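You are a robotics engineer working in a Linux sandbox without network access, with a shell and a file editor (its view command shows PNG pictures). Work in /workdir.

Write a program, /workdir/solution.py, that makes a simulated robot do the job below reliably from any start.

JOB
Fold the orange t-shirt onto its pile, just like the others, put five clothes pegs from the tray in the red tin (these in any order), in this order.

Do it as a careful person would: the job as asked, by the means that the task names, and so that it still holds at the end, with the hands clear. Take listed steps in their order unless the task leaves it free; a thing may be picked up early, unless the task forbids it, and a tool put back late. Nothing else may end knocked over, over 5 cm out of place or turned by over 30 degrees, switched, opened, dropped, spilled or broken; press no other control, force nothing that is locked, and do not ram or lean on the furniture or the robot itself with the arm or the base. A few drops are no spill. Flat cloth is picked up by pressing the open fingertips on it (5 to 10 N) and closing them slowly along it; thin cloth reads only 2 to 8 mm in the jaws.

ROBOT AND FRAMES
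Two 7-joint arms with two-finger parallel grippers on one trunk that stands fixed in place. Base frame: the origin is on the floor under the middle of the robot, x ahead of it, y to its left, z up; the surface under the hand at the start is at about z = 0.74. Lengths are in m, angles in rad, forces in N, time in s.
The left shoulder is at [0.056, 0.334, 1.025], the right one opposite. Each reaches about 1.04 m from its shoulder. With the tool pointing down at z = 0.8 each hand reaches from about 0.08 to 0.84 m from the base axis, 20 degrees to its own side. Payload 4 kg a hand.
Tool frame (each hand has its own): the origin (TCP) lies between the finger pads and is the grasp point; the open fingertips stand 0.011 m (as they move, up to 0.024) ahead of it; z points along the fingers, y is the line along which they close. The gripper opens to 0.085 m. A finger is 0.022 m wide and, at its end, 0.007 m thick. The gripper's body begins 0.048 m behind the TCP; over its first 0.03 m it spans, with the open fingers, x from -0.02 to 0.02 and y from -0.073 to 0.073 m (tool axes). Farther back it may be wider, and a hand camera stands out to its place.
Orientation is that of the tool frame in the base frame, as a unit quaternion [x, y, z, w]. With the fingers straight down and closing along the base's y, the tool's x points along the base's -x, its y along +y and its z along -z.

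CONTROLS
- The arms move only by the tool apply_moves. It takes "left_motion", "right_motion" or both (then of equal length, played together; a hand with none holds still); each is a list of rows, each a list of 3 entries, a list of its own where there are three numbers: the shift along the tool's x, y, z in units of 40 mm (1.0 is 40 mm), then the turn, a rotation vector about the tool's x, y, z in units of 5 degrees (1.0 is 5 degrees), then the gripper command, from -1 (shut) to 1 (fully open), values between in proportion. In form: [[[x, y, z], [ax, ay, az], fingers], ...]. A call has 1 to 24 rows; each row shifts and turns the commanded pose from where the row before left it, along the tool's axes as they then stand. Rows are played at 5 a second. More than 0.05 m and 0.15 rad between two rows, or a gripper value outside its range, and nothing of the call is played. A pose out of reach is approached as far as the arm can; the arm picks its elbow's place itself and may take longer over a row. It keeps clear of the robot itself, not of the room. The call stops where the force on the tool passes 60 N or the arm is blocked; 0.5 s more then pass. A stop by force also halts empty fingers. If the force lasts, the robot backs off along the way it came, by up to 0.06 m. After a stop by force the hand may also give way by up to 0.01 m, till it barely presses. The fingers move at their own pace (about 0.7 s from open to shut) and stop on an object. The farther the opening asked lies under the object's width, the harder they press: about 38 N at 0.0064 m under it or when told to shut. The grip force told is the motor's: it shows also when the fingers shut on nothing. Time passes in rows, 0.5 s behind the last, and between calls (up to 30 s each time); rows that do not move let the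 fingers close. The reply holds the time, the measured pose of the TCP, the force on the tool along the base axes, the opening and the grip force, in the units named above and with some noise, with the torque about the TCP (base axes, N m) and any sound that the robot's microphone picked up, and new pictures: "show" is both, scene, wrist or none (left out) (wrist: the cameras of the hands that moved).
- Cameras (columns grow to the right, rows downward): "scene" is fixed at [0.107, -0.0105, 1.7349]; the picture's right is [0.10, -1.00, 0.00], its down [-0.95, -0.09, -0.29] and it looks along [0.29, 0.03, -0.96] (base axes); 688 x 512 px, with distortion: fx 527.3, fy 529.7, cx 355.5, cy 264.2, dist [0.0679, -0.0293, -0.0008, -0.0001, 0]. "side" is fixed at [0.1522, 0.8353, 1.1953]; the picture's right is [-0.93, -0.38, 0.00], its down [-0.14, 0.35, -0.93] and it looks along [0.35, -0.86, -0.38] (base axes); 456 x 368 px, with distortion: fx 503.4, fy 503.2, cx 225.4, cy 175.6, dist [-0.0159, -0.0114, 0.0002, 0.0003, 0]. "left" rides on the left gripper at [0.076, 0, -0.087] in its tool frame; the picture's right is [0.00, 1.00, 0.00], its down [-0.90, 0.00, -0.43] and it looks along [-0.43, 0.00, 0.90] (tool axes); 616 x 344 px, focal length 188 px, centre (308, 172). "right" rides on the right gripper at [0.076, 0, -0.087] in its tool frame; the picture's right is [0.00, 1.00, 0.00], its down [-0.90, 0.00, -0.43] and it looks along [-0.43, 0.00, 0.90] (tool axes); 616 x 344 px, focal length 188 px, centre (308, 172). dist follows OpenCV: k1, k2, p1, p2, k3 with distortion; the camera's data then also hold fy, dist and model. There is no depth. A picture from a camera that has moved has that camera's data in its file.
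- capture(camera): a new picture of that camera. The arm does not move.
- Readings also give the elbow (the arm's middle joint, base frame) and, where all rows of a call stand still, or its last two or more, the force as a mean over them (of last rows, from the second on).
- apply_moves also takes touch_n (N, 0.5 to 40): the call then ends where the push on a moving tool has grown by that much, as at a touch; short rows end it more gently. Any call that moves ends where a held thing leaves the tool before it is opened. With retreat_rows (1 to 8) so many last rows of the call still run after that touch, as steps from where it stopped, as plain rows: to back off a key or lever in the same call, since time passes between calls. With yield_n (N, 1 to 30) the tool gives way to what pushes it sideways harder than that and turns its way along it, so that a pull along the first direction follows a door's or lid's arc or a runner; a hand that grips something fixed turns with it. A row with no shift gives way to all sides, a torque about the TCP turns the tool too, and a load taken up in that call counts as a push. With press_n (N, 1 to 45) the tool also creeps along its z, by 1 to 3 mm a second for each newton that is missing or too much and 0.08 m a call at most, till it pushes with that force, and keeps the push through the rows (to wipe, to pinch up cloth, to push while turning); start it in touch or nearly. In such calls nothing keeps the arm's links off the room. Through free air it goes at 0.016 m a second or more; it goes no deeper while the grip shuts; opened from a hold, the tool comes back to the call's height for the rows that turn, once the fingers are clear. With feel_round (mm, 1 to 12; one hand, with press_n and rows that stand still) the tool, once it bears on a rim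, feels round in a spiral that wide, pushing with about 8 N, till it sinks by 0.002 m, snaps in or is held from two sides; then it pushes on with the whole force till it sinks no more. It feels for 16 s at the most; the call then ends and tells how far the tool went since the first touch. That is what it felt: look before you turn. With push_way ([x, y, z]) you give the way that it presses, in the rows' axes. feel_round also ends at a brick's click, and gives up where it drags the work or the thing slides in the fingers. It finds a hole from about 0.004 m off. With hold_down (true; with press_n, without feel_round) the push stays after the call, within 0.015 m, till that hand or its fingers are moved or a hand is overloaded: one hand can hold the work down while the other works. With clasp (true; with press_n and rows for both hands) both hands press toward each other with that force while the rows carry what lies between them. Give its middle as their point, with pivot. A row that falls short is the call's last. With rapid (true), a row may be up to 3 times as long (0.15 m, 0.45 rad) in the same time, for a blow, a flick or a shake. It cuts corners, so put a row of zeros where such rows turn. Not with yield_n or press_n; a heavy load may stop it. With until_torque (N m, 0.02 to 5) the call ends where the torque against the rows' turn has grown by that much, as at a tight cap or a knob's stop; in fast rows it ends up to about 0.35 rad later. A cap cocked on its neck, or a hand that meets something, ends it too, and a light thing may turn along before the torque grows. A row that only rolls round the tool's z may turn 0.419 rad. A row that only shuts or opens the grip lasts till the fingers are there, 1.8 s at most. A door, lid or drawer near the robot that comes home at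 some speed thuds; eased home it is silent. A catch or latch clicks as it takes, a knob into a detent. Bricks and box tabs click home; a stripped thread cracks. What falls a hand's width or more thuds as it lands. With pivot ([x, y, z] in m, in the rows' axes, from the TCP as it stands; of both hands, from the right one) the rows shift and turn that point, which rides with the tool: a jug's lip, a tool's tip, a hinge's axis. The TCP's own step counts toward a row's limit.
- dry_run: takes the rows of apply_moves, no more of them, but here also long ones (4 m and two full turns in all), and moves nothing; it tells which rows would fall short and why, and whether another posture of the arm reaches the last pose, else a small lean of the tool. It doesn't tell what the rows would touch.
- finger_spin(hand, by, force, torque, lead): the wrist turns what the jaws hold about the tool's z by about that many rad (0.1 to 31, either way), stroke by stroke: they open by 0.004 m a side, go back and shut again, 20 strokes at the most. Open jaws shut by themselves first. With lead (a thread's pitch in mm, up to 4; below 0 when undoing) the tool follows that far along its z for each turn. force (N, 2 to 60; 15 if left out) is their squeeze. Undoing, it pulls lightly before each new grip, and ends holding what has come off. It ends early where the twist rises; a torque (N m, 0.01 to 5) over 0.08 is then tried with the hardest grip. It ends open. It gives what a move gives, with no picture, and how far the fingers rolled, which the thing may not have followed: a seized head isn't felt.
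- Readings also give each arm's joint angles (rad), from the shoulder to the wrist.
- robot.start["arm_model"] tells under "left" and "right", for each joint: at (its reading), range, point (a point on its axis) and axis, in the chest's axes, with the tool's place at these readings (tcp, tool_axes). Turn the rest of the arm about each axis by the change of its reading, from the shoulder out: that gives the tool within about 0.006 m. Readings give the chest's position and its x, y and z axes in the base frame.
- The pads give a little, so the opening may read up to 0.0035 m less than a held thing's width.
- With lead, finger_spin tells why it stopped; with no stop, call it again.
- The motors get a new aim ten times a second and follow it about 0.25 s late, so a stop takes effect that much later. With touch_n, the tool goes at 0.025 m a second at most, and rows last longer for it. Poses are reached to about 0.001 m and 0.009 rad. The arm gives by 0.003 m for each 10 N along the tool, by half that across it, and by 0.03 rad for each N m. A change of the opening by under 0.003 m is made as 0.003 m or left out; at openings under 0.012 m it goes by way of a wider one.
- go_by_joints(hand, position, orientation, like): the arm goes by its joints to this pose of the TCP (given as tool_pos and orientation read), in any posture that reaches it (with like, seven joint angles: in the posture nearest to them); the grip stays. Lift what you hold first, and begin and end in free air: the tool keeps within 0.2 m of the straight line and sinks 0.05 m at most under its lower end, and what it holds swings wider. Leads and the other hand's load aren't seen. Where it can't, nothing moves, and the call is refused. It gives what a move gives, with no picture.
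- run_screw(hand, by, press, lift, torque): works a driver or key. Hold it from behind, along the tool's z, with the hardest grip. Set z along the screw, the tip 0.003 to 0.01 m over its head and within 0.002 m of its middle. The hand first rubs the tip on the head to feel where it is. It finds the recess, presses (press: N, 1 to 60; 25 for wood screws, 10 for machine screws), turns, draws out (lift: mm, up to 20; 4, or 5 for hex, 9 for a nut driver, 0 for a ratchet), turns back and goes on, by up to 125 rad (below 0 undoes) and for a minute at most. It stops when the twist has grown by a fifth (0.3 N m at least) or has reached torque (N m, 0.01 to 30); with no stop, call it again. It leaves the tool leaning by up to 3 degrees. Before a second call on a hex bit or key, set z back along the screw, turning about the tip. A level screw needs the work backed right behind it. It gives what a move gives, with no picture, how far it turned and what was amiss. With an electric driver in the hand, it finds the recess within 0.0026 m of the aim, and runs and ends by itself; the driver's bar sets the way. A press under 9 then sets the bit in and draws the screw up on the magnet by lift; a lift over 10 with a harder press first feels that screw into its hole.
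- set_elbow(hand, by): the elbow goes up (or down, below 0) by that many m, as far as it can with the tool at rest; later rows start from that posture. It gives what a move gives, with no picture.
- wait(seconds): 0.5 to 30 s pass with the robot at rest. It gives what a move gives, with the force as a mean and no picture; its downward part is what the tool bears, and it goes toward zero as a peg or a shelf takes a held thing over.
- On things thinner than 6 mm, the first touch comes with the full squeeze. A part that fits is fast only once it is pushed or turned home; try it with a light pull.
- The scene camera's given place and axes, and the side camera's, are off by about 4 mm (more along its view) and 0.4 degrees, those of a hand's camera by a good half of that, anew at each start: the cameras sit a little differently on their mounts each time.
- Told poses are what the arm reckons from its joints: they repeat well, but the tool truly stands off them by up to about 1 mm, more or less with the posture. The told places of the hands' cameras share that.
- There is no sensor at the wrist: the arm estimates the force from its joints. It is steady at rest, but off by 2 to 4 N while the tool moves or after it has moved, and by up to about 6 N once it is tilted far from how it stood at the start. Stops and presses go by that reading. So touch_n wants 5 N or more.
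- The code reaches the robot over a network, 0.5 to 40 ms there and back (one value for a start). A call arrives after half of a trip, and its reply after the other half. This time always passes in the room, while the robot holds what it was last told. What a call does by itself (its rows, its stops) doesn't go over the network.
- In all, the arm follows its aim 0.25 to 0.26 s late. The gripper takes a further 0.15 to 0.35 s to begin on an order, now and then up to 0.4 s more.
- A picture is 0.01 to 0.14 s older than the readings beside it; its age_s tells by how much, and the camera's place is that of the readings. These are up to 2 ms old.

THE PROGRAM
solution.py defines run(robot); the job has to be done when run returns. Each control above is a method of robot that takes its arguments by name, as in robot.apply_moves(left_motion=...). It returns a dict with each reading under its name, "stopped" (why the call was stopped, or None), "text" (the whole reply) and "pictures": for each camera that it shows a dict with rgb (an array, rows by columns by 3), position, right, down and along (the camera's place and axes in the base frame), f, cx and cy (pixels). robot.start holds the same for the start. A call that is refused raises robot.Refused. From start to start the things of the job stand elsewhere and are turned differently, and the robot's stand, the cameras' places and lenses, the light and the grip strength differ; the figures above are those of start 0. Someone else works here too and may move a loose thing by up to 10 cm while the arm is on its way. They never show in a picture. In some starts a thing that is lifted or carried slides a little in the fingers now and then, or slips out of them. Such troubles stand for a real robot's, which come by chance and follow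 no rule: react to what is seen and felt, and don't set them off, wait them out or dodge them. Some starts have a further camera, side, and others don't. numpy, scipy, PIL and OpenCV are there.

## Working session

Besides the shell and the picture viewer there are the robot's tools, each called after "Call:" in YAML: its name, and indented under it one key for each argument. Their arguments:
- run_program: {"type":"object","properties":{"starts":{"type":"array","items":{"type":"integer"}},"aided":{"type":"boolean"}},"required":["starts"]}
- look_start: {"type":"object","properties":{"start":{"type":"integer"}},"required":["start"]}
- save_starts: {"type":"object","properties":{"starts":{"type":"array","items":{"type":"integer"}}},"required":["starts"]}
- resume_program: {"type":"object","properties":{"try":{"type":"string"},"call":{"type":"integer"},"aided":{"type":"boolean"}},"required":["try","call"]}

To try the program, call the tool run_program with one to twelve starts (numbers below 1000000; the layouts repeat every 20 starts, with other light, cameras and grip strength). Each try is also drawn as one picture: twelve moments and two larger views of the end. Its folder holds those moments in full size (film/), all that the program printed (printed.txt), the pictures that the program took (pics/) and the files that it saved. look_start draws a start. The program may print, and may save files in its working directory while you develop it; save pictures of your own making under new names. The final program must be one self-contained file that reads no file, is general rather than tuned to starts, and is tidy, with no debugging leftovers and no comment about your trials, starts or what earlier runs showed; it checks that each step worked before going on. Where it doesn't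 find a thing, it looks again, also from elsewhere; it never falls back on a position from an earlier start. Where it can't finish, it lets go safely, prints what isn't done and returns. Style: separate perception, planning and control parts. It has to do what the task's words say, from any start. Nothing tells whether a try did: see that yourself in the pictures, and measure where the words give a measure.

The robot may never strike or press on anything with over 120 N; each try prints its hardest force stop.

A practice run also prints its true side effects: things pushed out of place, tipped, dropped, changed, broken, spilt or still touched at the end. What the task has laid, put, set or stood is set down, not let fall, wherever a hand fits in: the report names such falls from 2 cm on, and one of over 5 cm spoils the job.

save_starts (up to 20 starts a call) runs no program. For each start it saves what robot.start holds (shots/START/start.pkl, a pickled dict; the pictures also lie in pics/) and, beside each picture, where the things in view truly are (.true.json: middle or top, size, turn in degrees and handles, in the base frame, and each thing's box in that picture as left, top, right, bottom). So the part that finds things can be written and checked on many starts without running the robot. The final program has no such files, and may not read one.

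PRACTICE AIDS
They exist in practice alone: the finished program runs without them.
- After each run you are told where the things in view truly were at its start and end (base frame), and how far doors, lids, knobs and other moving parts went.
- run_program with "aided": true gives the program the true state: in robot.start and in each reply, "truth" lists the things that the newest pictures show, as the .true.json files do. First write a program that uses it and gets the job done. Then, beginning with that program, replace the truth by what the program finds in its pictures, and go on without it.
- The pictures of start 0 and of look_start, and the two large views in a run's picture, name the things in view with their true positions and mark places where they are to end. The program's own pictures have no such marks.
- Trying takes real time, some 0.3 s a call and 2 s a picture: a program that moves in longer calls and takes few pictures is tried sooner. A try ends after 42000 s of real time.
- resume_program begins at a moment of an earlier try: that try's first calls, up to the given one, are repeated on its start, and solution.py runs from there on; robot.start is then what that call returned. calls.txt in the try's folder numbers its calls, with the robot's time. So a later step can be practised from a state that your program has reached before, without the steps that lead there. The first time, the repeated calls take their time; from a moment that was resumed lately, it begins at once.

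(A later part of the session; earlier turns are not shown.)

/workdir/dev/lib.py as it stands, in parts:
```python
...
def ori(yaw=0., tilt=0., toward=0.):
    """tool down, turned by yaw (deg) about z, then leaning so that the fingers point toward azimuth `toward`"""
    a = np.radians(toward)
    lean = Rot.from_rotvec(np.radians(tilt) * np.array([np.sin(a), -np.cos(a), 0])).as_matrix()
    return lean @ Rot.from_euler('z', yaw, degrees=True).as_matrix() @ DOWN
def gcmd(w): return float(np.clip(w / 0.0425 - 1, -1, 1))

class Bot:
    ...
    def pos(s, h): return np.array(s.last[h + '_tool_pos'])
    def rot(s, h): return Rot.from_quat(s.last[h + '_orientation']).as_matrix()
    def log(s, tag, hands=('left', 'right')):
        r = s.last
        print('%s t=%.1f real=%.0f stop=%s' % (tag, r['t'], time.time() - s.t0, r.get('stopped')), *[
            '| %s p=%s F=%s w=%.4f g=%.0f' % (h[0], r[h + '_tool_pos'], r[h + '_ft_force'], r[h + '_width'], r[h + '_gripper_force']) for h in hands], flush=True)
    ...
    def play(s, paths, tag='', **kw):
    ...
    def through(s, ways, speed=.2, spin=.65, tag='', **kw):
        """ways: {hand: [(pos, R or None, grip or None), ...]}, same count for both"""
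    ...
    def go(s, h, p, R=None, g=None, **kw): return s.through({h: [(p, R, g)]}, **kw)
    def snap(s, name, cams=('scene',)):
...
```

Call:
run_program:
  starts: [8]
  aided: true

```text
start 8: the program ran to its end; ended at 19 s after 16 calls; force stops 0; side effects: none; picture: runs/003_start8/film.png
truly, at the start (base frame, m): orange t-shirt middle [0.6, -0.1, 0.742], its own corners (two of the hem, then the upper outer ends) [[0.233, -0.349, 0.742], [0.233, 0.149, 0.742], [0.782, 0.262, 0.741], [0.782, -0.462, 0.741]], the middle of its top edge [0.913, -0.1, 0.742], 100% lying open; clothes peg middle [0.609, 0.31, 0.752], turned -82.0 degrees; peg tin top [0.291, 0.273, 0.744], turned -106.0 degrees; clothes peg middle [0.492, 0.288, 0.752], turned -83.0 degrees; clothes peg middle [0.57, 0.303, 0.752], turned -74.0 degrees; clothes peg middle [0.452, 0.28, 0.752], turned -76.0 degrees; clothes peg middle [0.531, 0.295, 0.752], turned -77.0 degrees; tray middle [0.531, 0.295, 0.748], turned -79.0 degrees; red tin middle [0.291, 0.273, 0.762], turned -106.0 degrees
truly, at the end (base frame, m): orange t-shirt middle [0.6, -0.1, 0.742], its own corners (two of the hem, then the upper outer ends) [[0.233, -0.349, 0.742], [0.233, 0.149, 0.742], [0.782, 0.262, 0.741], [0.782, -0.462, 0.741]], the middle of its top edge [0.913, -0.1, 0.742], 100% lying open; clothes peg middle [0.609, 0.31, 0.752], turned -82.0 degrees; peg tin top [0.291, 0.273, 0.744], turned -106.0 degrees; clothes peg middle [0.492, 0.288, 0.752], turned -83.0 degrees; clothes peg middle [0.57, 0.303, 0.752], turned -74.0 degrees; clothes peg middle [0.452, 0.28, 0.752], turned -76.0 degrees; clothes peg middle [0.531, 0.295, 0.752], turned -77.0 degrees; tray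 middle [0.531, 0.295, 0.748], turned -79.0 degrees; folded orange t-shirt middle [0.446, -0.543, 0.769], turned -87.0 degrees; folded orange t-shirt middle [0.44, -0.549, 0.75], turned -90.0 degrees; red tin middle [0.291, 0.273, 0.762], turned -106.0 degrees
| r p=[0.2735, -0.3001, 0.7937] F=[-0.5, -1.0, 0.7] w=0.0000 g=23
t: 17.5
left_tool_pos: [0.4958, 0.5146, 0.9833]
left_orientation: [-0.001, 1.0, 0.0, 0.0]
left_ft_force: [0.2, 0.2, 0.1]
left_mean force: [0.24, 0.2, 0.16]
left_torque: [-0.04, -0.05, 0.06]
left_width: 0.0853
left_gripper_force: 0.1
left_joint angles: [0.045, 0.496, 0.7, 1.513, -0.326, 1.253, -2.445]
left_elbow: [0.2639, 0.3279, 1.393]
right_tool_pos: [0.2735, -0.3001, 0.7937]
right_orientation: [-0.003, 1.0, -0.002, -0.007]
right_ft_force: [-0.5, -1.0, 0.7]
right_mean force: [-0.56, -0.73, 0.38]
right_torque: [0.29, -0.1, 0.07]
right_width: 0.0
right_gripper_force: 22.7
right_joint angles: [-0.724, 1.04, -1.473, 2.534, 1.304, 1.091, 1.433]
right_elbow: [0.3219, -0.5772, 1.2429]
right hand out of reach, approached as far as the arm can: row 11 (row 11: joint 4 at its end (1 is at the shoulder); short by 0.0 m and 0.0 rad)
right joints allow a turn about the tool's z of: [4.363, -1.571]
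chest position: [0.0001, 0.0002, 1.0248]
chest axes: [[1.0, 0.0, 0.0], [0.0, 1.0, 0.0], [0.0, 0.0, 1.0]]
   truth {'name': 'orange t-shirt', 'centre': [0.6, -0.1, 0.742], 'corners': [[0.773, -0.472, 0.742], [0.773, 0.271, 0.742], [0.233, 0.149, 0.742], [0.233, -0.349, 0.742]], 'top_z': 0.747, 'own_corners': [[0.233, -0.349, 0.742], [0.233, 0.149, 0.742], [0.782, 0.262, 0.741], [0.782, -0.462, 0.741]], 'lies_open': 1.0, 'neck': [0.913, -0.1, 0.742]}
   truth {'name': 'folded orange t-shirt', 'centre': [0.446, -0.543, 0.769], 'size': [0.286, 0.372, 0.02], 'yaw': -87.0, 'tilt': 0, 'foot_top_z': [0.76, 0.779]}
   truth {'name': 'folded orange t-shirt', 'centre': [0.44, -0.549, 0.75], 'size': [0.286, 0.372, 0.02], 'yaw': -90.0, 'tilt': 0, 'foot_top_z': [0.74, 0.76]}
lift t=19.1 real=82 stop=None | r p=[0.2889, -0.2501, 0.8796] F=[-0.5, 0.3, -0.2] w=0.0000 g=23
   truth {'name': 'orange t-shirt', 'centre': [0.6, -0.1, 0.742], 'corners': [[0.773, -0.472, 0.742], [0.773, 0.271, 0.742], [0.233, 0.149, 0.742], [0.233, -0.349, 0.742]], 'top_z': 0.747, 'own_corners': [[0.233, -0.349, 0.742], [0.233, 0.149, 0.742], [0.782, 0.262, 0.741], [0.782, -0.462, 0.741]], 'lies_open': 1.0, 'neck': [0.913, -0.1, 0.742]}
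   truth {'name': 'folded orange t-shirt', 'centre': [0.446, -0.543, 0.769], 'size': [0.286, 0.372, 0.02], 'yaw': -87.0, 'tilt': 0, 'foot_top_z': [0.76, 0.779]}
   truth {'name': 'folded orange t-shirt', 'centre': [0.44, -0.549, 0.75], 'size': [0.286, 0.372, 0.02], 'yaw': -90.0, 'tilt': 0, 'foot_top_z': [0.74, 0.76]}
```

```bash
cd /workdir; ls runs/003_start8 runs/003_start8/*/; cat runs/003_start8/calls.txt; grep -v truth runs/003_start8/printed.txt | grep -E "real=|reach|allow|touch|stop"
```

```text
runs/003_start8:
calls.txt
film
film.png
pics
printed.txt
snap_00_pile.pkl
snap_01_pinch.pkl
snap_02_lift.pkl
solution.py

runs/003_start8/film/:
00_0s.png
01_4s.png
02_4s.png
03_10s.png
04_10s.png
05_17s.png
06_17s.png
07_18s.png
08_18s.png
09_19s.png
10_19s.png
11_19s.png

runs/003_start8/pics/:
000_left.json
000_left.png
000_right.json
000_right.png
000_scene.json
000_scene.png
000_side.json
000_side.png
002_right.json
002_right.png
003_scene.json
003_scene.png
012_right.json
012_right.png
013_scene.json
013_scene.png
014_side.json
014_side.png
016_right.json
016_right.png
017_scene.json
017_scene.png
018_side.json
018_side.png
1 4.0 s apply_moves
2 4.0 s capture
3 4.1 s capture
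4 5.8 s apply_moves
5 8.7 s apply_moves
6 9.6 s apply_moves
7 13.6 s apply_moves
8 14.6 s apply_moves
9 17.5 s apply_moves
10 17.5 s capture
11 17.6 s capture
12 17.6 s capture
13 19.1 s apply_moves
14 19.2 s capture
15 19.2 s capture
16 19.3 s capture
look t=4.0 real=16 stop=None | r p=[0.5001, -0.5605, 1.0507] F=[0.1, 0.4, -1.9] w=0.0853 g=0
right joints allow a turn about the tool's z of: [6.283, -0.175]
above t=5.8 real=26 stop=None | r p=[0.4298, -0.561, 0.8298] F=[-0.5, -1.1, 0.9] w=0.0853 g=0
touch t=8.7 real=35 stop=stopped in row 2 (right hand): the force on the tool changed by as much as was asked; the commanded pose now lies on the row's line, as far along as the tool got | r p=[0.4311, -0.5604, 0.7863] F=[-1.0, -0.7, 4.0] w=0.0853 g=0
right joints allow a turn about the tool's z of: [6.283, -0.349]
stopped in row 2 (right hand): the force on the tool changed by as much as was asked; the commanded pose now lies on the row's line, as far along as the tool got
up t=9.6 real=38 stop=None | r p=[0.4294, -0.5595, 0.8484] F=[-1.4, -0.8, -0.8] w=0.0853 g=0
over hem t=13.6 real=56 stop=None | r p=[0.2709, -0.3004, 0.8118] F=[-0.9, -1.5, 0.4] w=0.0601 g=0
touch t=14.6 real=61 stop=None | r p=[0.2726, -0.3001, 0.8011] F=[-1.0, -1.0, 0.9] w=0.0603 g=0
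pinch t=17.5 real=71 stop=None | r p=[0.2735, -0.3001, 0.7937] F=[-0.5, -1.0, 0.7] w=0.0000 g=23
right hand out of reach, approached as far as the arm can: row 11 (row 11: joint 4 at its end (1 is at the shoulder); short by 0.0 m and 0.0 rad)
right joints allow a turn about the tool's z of: [4.363, -1.571]
lift t=19.1 real=82 stop=None | r p=[0.2889, -0.2501, 0.8796] F=[-0.5, 0.3, -0.2] w=0.0000 g=23
```

View /workdir/runs/003_start8/film.png

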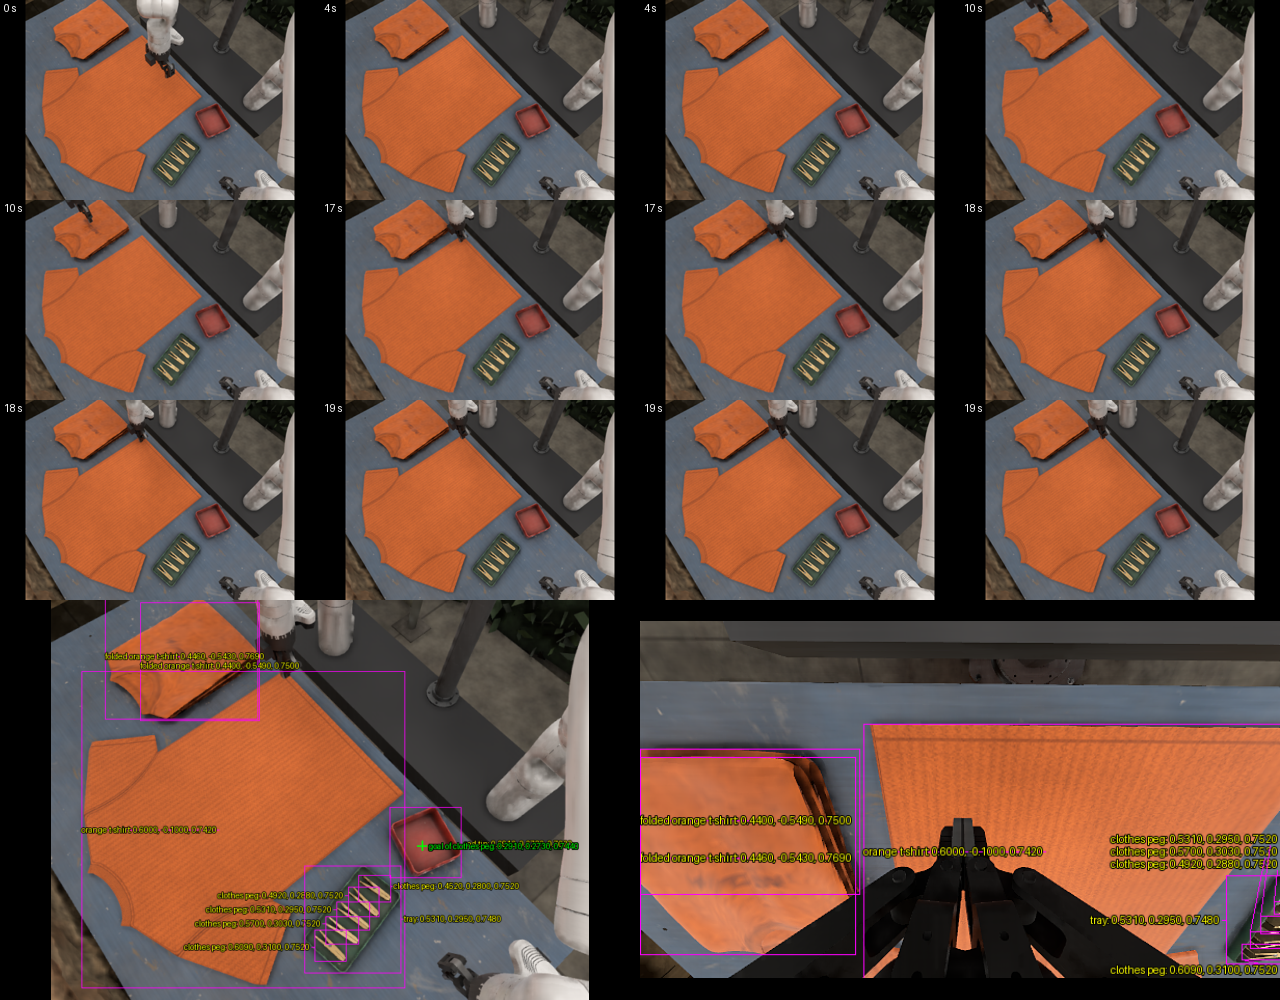

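```bash
cd /workdir; cat > dev/kin.py <<'E'
import numpy as np, pickle
from scipy.spatial.transform import Rotation as Rot
from scipy.optimize import least_squares
class Arm:
    def __init__(s, start, h):
        m = start['arm_model'][h]; c = np.array(start['chest position'])
        s.q0 = np.array(m['at']); s.lim = np.array(m['range']); s.pt = np.array(m['point']) + c
        s.ax = np.array(m['axis']); s.ax /= np.linalg.norm(s.ax, axis=1)[:, None]
        s.tcp = np.array(m['tcp']) + c; s.R0 = Rot.from_matrix(np.array(m['tool_axes']).T).as_matrix()
    def fk(s, q):
        R = np.eye(3); t = np.zeros(3); pts = []; axs = []
        Es = Rot.from_rotvec(s.ax * (q - s.q0)[:, None]).as_matrix()
        for i in range(7):
            pts.append(R @ s.pt[i] + t); axs.append(R @ s.ax[i])
            t = t + R @ (s.pt[i] - Es[i] @ s.pt[i]); R = R @ Es[i]
        return R @ s.tcp + t, R @ s.R0, np.array(pts), np.array(axs)
    def ik(s, p, R, q, iters=60):
        q = q.copy()
        for _ in range(iters):
            a, A, pts, axs = s.fk(q)
            e = np.r_[p - a, .3 * Rot.from_matrix(R @ A.T).as_rotvec()]
            if np.linalg.norm(e) < 1e-4: break
            J = np.vstack([np.cross(axs, a - pts).T, .3 * axs.T])
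            for _ in range(2):
                dq = J.T @ np.linalg.solve(J @ J.T + 1e-3 * np.eye(6), e)
                bad = ((q + dq < s.lim[:, 0]) & (dq < 0)) | ((q + dq > s.lim[:, 1]) & (dq > 0))
                if not bad.any(): break
                J[:, bad] = 0
            q = np.clip(q + dq * min(1, .3 / (abs(dq).max() + 1e-9)), s.lim[:, 0], s.lim[:, 1])
        return q, np.linalg.norm(e)
E
python3 - <<'E'
import sys; sys.path.insert(0,'dev')
from kin import *; from lib import *
d=pickle.load(open('shots/8/start.pkl','rb'))
for h in ('left','right'):
    A=Arm(d,h); p,R,pts,axs=A.fk(A.q0); print(pts.round(3),p)
    print(np.linalg.norm(pts[3]-pts[1]),np.linalg.norm(pts[5]-pts[3]),np.linalg.norm(p-pts[5]))
    print(A.fk(np.zeros(7))[2].round(3))
for i in range(20):
    d=pickle.load(open(f'shots/{i}/start.pkl','rb')); print(i,d['left_joint angles'],d['right_joint angles'])
E
python3 -c "
import cv2,numpy as np
a=[cv2.imread('runs/003_start8/pics/%s.png'%n) for n in ('002_right','016_right')]
b=cv2.imread('runs/003_start8/pics/018_side.png'); b=cv2.resize(b,(852,688))
cv2.imwrite('/tmp/a.png',np.hstack([np.vstack(a),b]))"
```

```text
[[0.06  0.33  0.896]
 [0.06  0.336 1.025]
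 [0.16  0.337 1.21 ]
 [0.264 0.328 1.393]
 [0.419 0.45  1.326]
 [0.496 0.515 1.293]
 [0.496 0.515 1.125]] [0.4958 0.515  0.9834]
0.42080186549016163 0.3144510295737637 0.3095
[[0.06  0.33  0.896]
 [0.06  0.336 1.025]
 [0.06  0.342 1.235]
 [0.06  0.336 1.446]
 [0.06  0.329 1.654]
 [0.06  0.329 1.76 ]
 [0.06  0.329 1.927]]
[[ 6.000e-02 -3.300e-01  8.960e-01]
 [ 6.400e-02 -3.340e-01  1.025e+00]
 [ 1.280e-01 -2.800e-01  1.218e+00]
 [ 1.820e-01 -2.180e-01  1.412e+00]
 [ 3.100e-01 -7.300e-02  1.333e+00]
 [ 3.760e-01 -1.000e-03  1.293e+00]
 [ 3.760e-01 -1.000e-03  1.125e+00]] [ 0.3763 -0.0013  0.9833]
0.420718029088367 0.31440911246336356 0.30950008077543373
[[ 0.06  -0.33   0.896]
 [ 0.06  -0.335  1.025]
 [ 0.06  -0.342  1.235]
 [ 0.06  -0.335  1.446]
 [ 0.06  -0.329  1.654]
 [ 0.06  -0.329  1.76 ]
 [ 0.06  -0.328  1.927]]
0 [-0.709, 0.702, -1.187, 1.48, 0.653, 1.4, 2.635] [0.113, 0.618, -0.606, 1.251, 0.344, 1.372, 2.443]
1 [-0.627, 0.464, -1.127, 1.564, 0.426, 1.382, 2.601] [-0.147, 0.553, -0.813, 1.361, 0.398, 1.393, 2.482]
2 [-0.845, 0.691, -1.651, 1.557, 0.691, 1.632, 2.363] [0.173, 0.623, -0.531, 1.239, 0.307, 1.356, 2.457]
3 [-0.227, 0.552, -0.82, 1.51, 0.414, 1.262, 2.494] [0.0, 0.372, -0.712, 1.422, 0.241, 1.436, 2.433]
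4 [-0.429, 0.665, -1.285, 1.398, 0.634, 1.534, 2.33] [0.091, 0.386, -0.616, 1.44, 0.223, 1.384, 2.429]
5 [-0.178, 0.466, -0.649, 1.529, 0.291, 1.244, 2.628] [-0.272, 0.492, -0.871, 1.384, 0.374, 1.435, 2.552]
6 [0.557, 0.515, 1.019, 1.63, -0.457, 1.255, -2.592] [0.623, 0.286, -0.155, 1.468, 0.045, 1.389, 2.36]
7 [-0.103, 0.361, -0.442, 1.506, 0.157, 1.309, 2.787] [-0.075, 0.538, -0.695, 1.377, 0.344, 1.347, 2.519]
8 [0.044, 0.496, 0.7, 1.513, -0.326, 1.253, -2.445] [0.773, 0.405, -0.042, 1.555, 0.017, 1.182, 2.323]
9 [-0.246, 0.408, -0.675, 1.494, 0.258, 1.33, 2.69] [-0.063, 0.543, -0.712, 1.326, 0.349, 1.396, 2.506]
10 [2.103, -0.707, 1.319, 1.63, 0.686, 1.686, 2.375] [0.117, 0.595, -0.574, 1.246, 0.316, 1.386, 2.473]
11 [-0.588, 0.576, -1.199, 1.607, 0.552, 1.339, 2.454] [0.278, 0.384, -0.403, 1.361, 0.15, 1.426, 2.466]
12 [0.541, 0.497, 0.906, 1.484, -0.394, 1.353, -2.749] [0.11, 0.606, -0.565, 1.299, 0.319, 1.325, 2.47]
13 [0.473, 0.468, 0.82, 1.564, -0.353, 1.264, -2.74] [0.288, 0.398, -0.412, 1.335, 0.157, 1.44, 2.45]
14 [-0.152, 0.4, -0.543, 1.518, 0.211, 1.281, 2.726] [-0.176, 0.304, -0.78, 1.545, 0.215, 1.382, 2.52]
15 [0.681, 0.564, 1.248, 1.583, -0.541, 1.388, -2.519] [0.176, 0.412, -0.536, 1.452, 0.213, 1.333, 2.417]
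16 [-0.197, 0.442, -0.679, 1.463, 0.281, 1.333, 2.642] [0.024, 0.616, -0.689, 1.314, 0.384, 1.344, 2.433]
17 [-0.478, 0.471, -1.026, 1.485, 0.405, 1.41, 2.581] [-0.229, 0.576, -0.897, 1.442, 0.454, 1.34, 2.449]
18 [-0.621, 0.639, -1.183, 1.58, 0.602, 1.335, 2.501] [0.161, 0.628, -0.567, 1.222, 0.328, 1.379, 2.44]
19 [2.342, -0.775, 1.377, 1.538, 0.768, 1.73, 2.255] [0.244, 0.368, -0.435, 1.325, 0.152, 1.482, 2.475]
```

View /tmp/a.png

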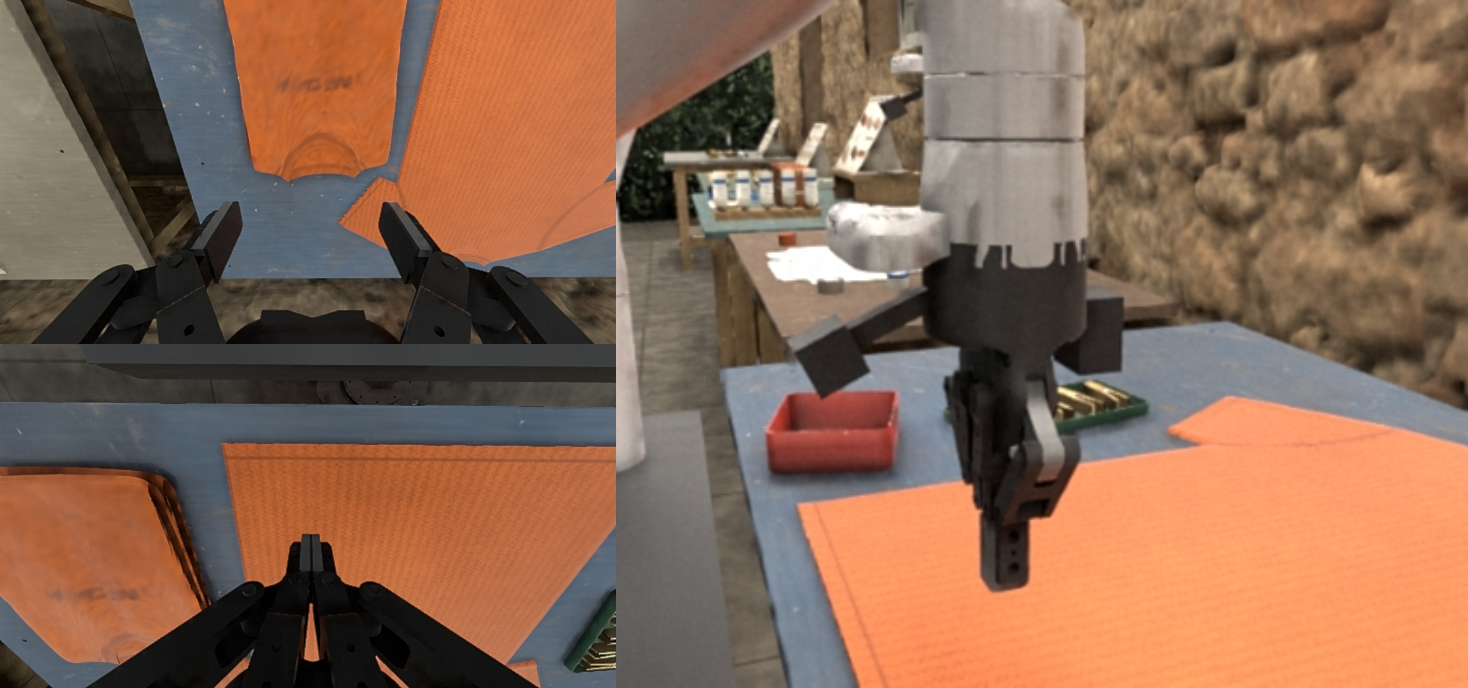

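```bash
cd /workdir; cat >> dev/lib.py <<'E'

def look_from(eye, at, up=(0, 0, 1)):
    """tool pose whose camera sits at eye and looks at `at`"""
    a = np.array(at, float) - eye; a /= np.linalg.norm(a)
    r = np.cross(a, up); r /= np.linalg.norm(r); d = np.cross(a, r)
    C = np.array([[0, 1, 0], [-.9025, 0, -.4306], [-.4306, 0, .9025]]).T
    R = Rot.from_matrix(np.array([r, d, a]).T @ C.T).as_matrix()
    return np.array(eye) - R @ [.076, 0, -.087], R
def pinch(b, hands, w, force=7, n=10, tag='pinch'):
    return b.play({h: [(b.pos(h), b.rot(h), g) for g in list(np.linspace(gcmd(w), -1, n)) + [-1] * 3] for h in hands}, tag=tag, press_n=force)
E
cat > dev/e2.py <<'E'
def run(robot):
    b = Bot(robot)
    b.through({'left': [([.55, .135, .85], ori(), gcmd(.06)), ([.55, .135, .775],)], 'right': [([.36, -.10, .9], ori(30, 25, 30), 1), (None,)]}, tag='over')
    b.go('left', [.55, .135, .74], tag='touch', touch_n=6)
    pinch(b, ['left'], .06)
    b.snap('pinch', ('left', 'right', 'side'))
    b.go('left', [.55, .12, .81], tag='lift', speed=.1)
    b.snap('lift', ('left', 'right', 'side', 'scene'))
    b.through({'left': [([.55, .03, .86],)], 'right': [([.36, -.3, .95],)]}, tag='arc', speed=.1)
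    b.snap('arc', ('left', 'right', 'side', 'scene'))
    b.through({'left': [([.55, -.05, .82],), ([.55, -.08, .785],)]}, tag='arc', speed=.1)
    b.snap('down', ('left', 'right', 'side', 'scene'))
    b.through({'left': [(None, None, gcmd(.04))] * 4 + [([.55, -.08, .9],), ([.5, .2, 1.0],)]}, tag='release')
    b.snap('rel', ('left', 'right', 'side', 'scene'))
E
cat dev/lib.py dev/e2.py > solution.py
cat > dev/sheet.py <<'E'
import sys,glob,pickle,cv2,numpy as np
sys.path.insert(0,'/workdir/dev')
from ortho import *
run=sorted(glob.glob('/workdir/runs/%s*'%sys.argv[1]))[-1]
H=int(sys.argv[2]) if len(sys.argv)>2 else 300
sel=sys.argv[3].split(',') if len(sys.argv)>3 and sys.argv[3]!='all' else None
cams=sys.argv[4].split(',') if len(sys.argv)>4 else None
ims=[]
for f in sorted(glob.glob(run+'/snap_*.pkl')):
    nm=f.split('snap_')[1][:-4]
    if sel and not any(s in nm for s in sel): continue
    for c,p in pickle.load(open(f,'rb')).items():
        if cams and c not in cams: continue
        im=np.ascontiguousarray(p['rgb'][...,::-1]); im=cv2.resize(im,(im.shape[1]*H//im.shape[0],H),interpolation=cv2.INTER_AREA)
        cv2.putText(im,nm+' '+c,(4,14),0,.5,(0,255,255)); ims.append(im)
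rows=[[]];W=1850
for im in ims:
    if sum(i.shape[1] for i in rows[-1])+im.shape[1]>W: rows.append([])
    rows[-1].append(im)
rows=[np.hstack(r) for r in rows]; W=max(r.shape[1] for r in rows)
cv2.imwrite('/tmp/a.jpg',np.vstack([np.pad(r,((0,0),(0,W-r.shape[1]),(0,0))) for r in rows]))
E
```

```text
(no output)
```

Call:
run_program:
  starts: [8]

```text
start 8: the program ran to its end; ended at 23 s after 26 calls; force stops 0; side effects: none; picture: runs/004_start8/film.png
truly, at the start (base frame, m): orange t-shirt middle [0.6, -0.1, 0.742], its own corners (two of the hem, then the upper outer ends) [[0.233, -0.349, 0.742], [0.233, 0.149, 0.742], [0.782, 0.262, 0.741], [0.782, -0.462, 0.741]], the middle of its top edge [0.913, -0.1, 0.742], 100% lying open; clothes peg middle [0.609, 0.31, 0.752], turned -82.0 degrees; peg tin top [0.291, 0.273, 0.744], turned -106.0 degrees; clothes peg middle [0.492, 0.288, 0.752], turned -83.0 degrees; clothes peg middle [0.57, 0.303, 0.752], turned -74.0 degrees; clothes peg middle [0.452, 0.28, 0.752], turned -76.0 degrees; clothes peg middle [0.531, 0.295, 0.752], turned -77.0 degrees; tray middle [0.531, 0.295, 0.748], turned -79.0 degrees; red tin middle [0.291, 0.273, 0.762], turned -106.0 degrees
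truly, at the end (base frame, m): orange t-shirt middle [0.593, -0.11, 0.745], its own corners (two of the hem, then the upper outer ends) [[0.242, -0.33, 0.742], [0.314, 0.15, 0.742], [0.666, 0.176, 0.741], [0.768, -0.446, 0.741]], the middle of its top edge [0.906, -0.086, 0.742], 86% lying open; clothes peg middle [0.609, 0.31, 0.752], turned -82.0 degrees; peg tin top [0.291, 0.273, 0.744], turned -106.0 degrees; clothes peg middle [0.492, 0.288, 0.752], turned -83.0 degrees; clothes peg middle [0.57, 0.303, 0.752], turned -74.0 degrees; clothes peg middle [0.452, 0.28, 0.752], turned -76.0 degrees; clothes peg middle [0.531, 0.295, 0.752], turned -77.0 degrees; folded orange t-shirt middle [0.446, -0.543, 0.769], turned -87.0 degrees; folded orange t-shirt middle [0.44, -0.549, 0.75], turned -90.0 degrees; tray middle [0.531, 0.295, 0.748], turned -79.0 degrees; red tin middle [0.291, 0.273, 0.762], turned -106.0 degrees
over t=3.2 real=14 stop=None | l p=[0.5509, 0.135, 0.7759] F=[0.0, 1.6, 1.3] w=0.0603 g=0 | r p=[0.3596, -0.0999, 0.9001] F=[0.2, 1.7, 1.0] w=0.0853 g=0
touch t=4.8 real=69 stop=stopped in row 1 (left hand): the force on the tool changed by as much as was asked; the commanded pose now lies on the row's line, as far along as the tool got | l p=[0.5499, 0.1356, 0.7606] F=[0.6, 0.7, 3.1] w=0.0603 g=0
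pinch t=13.1 real=579 stop=None | l p=[0.5509, 0.1334, 0.7657] F=[1.3, -1.4, 7.0] w=0.0060 g=5
lift t=14.8 real=657 stop=None | l p=[0.5492, 0.1216, 0.8052] F=[0.4, 2.3, 0.8] w=0.0029 g=28
arc t=18.9 real=812 stop=None | l p=[0.5502, 0.0301, 0.8601] F=[-0.2, 1.6, 0.5] w=0.0031 g=27 | r p=[0.3604, -0.3004, 0.9498] F=[-0.4, 1.0, -0.3] w=0.0853 g=0
arc t=20.7 real=872 stop=None | l p=[0.548, -0.0257, 0.8315] F=[0.2, 1.0, 1.0] w=0.0031 g=28
release t=22.8 real=922 stop=None | l p=[0.5475, -0.0289, 0.8341] F=[-0.4, 0.5, 0.3] w=0.0400 g=0
```

```bash
cd /workdir; cat runs/004*/printed.txt; python3 dev/sheet.py 004 290
```

```text
over t=3.2 real=14 stop=None | l p=[0.5509, 0.135, 0.7759] F=[0.0, 1.6, 1.3] w=0.0603 g=0 | r p=[0.3596, -0.0999, 0.9001] F=[0.2, 1.7, 1.0] w=0.0853 g=0
touch t=4.8 real=69 stop=stopped in row 1 (left hand): the force on the tool changed by as much as was asked; the commanded pose now lies on the row's line, as far along as the tool got | l p=[0.5499, 0.1356, 0.7606] F=[0.6, 0.7, 3.1] w=0.0603 g=0
pinch t=13.1 real=579 stop=None | l p=[0.5509, 0.1334, 0.7657] F=[1.3, -1.4, 7.0] w=0.0060 g=5
lift t=14.8 real=657 stop=None | l p=[0.5492, 0.1216, 0.8052] F=[0.4, 2.3, 0.8] w=0.0029 g=28
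arc t=18.9 real=812 stop=None | l p=[0.5502, 0.0301, 0.8601] F=[-0.2, 1.6, 0.5] w=0.0031 g=27 | r p=[0.3604, -0.3004, 0.9498] F=[-0.4, 1.0, -0.3] w=0.0853 g=0
arc t=20.7 real=872 stop=None | l p=[0.548, -0.0257, 0.8315] F=[0.2, 1.0, 1.0] w=0.0031 g=28
release t=22.8 real=922 stop=None | l p=[0.5475, -0.0289, 0.8341] F=[-0.4, 0.5, 0.3] w=0.0400 g=0
```

View /tmp/a.jpg

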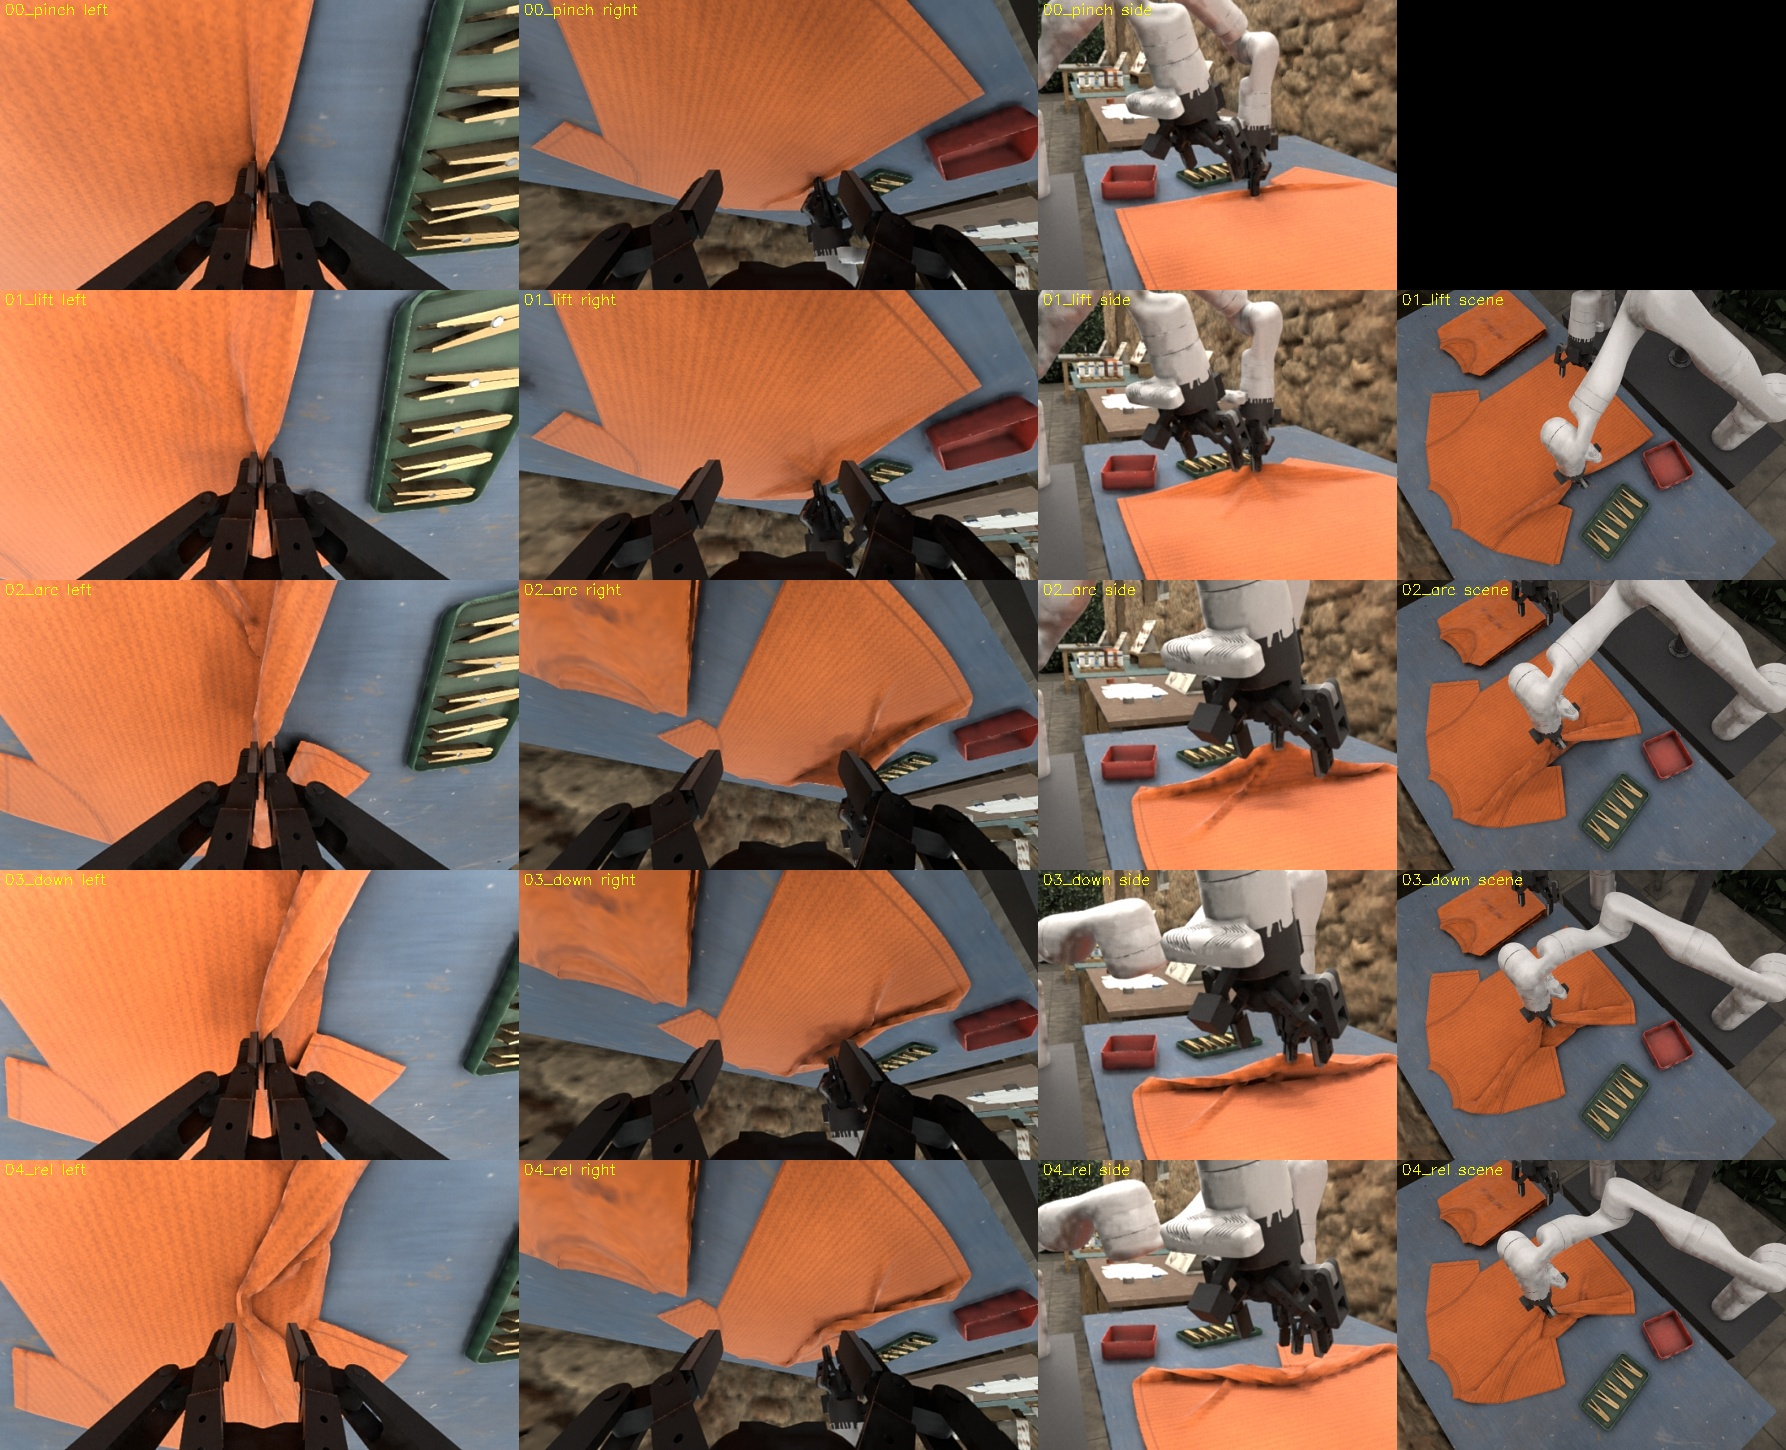

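```bash
cd /workdir; python3 - <<'E'
import sys; sys.path.insert(0,'dev')
from kin import *; from lib import *
d=pickle.load(open('shots/8/start.pkl','rb'))
for h,p in (('left',[.5,.2,1.15]),('right',[.5,-.45,1.15])):
    A=Arm(d,h)
    q,e=A.ik(np.array(p),ori(180,15),np.array([0,.3,0,1.5,0,1.2,0.]))
    print(h,q.round(2),e,A.fk(q)[2][3])
E
cat > dev/e3.py <<'E'
def run(robot):
    print('wall', time.time())
    b = Bot(robot)
    for h, p in (('right', [.5, -.45, 1.15]), ('left', [.5, .2, 1.15])):
        A = Arm(robot.start, h)
        q, e = A.ik(np.array(p), ori(180, 15), np.array([0, .3, 0, 1.5, 0, 1.2, 0.]))
        try:
            b.last = robot.go_by_joints(hand=h, position=p, orientation=Rot.from_matrix(ori(180, 15)).as_quat().tolist(), like=q.tolist())
        except robot.Refused as x:
            print('refused', x)
        b.log('joints'); print(q.round(2), b.last[h + '_joint angles'])
    b.snap('survey', ('right', 'left', 'scene'))
    b.through({'left': [([.55, .2, .98], ori(180, 10))], 'right': [([.45, -.62, 1.05], ori(180, 5))]})
    b.snap('close', ('right', 'left'))
    print(b.last['text'])
    print('wall', time.time())
E
cat dev/kin.py dev/lib.py dev/e3.py > solution.py
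```

```text
left [ 0.28  0.17 -0.08  1.38  0.11  1.35 -0.37] 8.214360840297685e-06 [0.1278779  0.31648835 1.43988676]
right [-0.26  0.15  0.08  1.39 -0.1   1.35  0.35] 7.119442932081129e-06 [ 0.12120473 -0.35190565  1.44050428]
```

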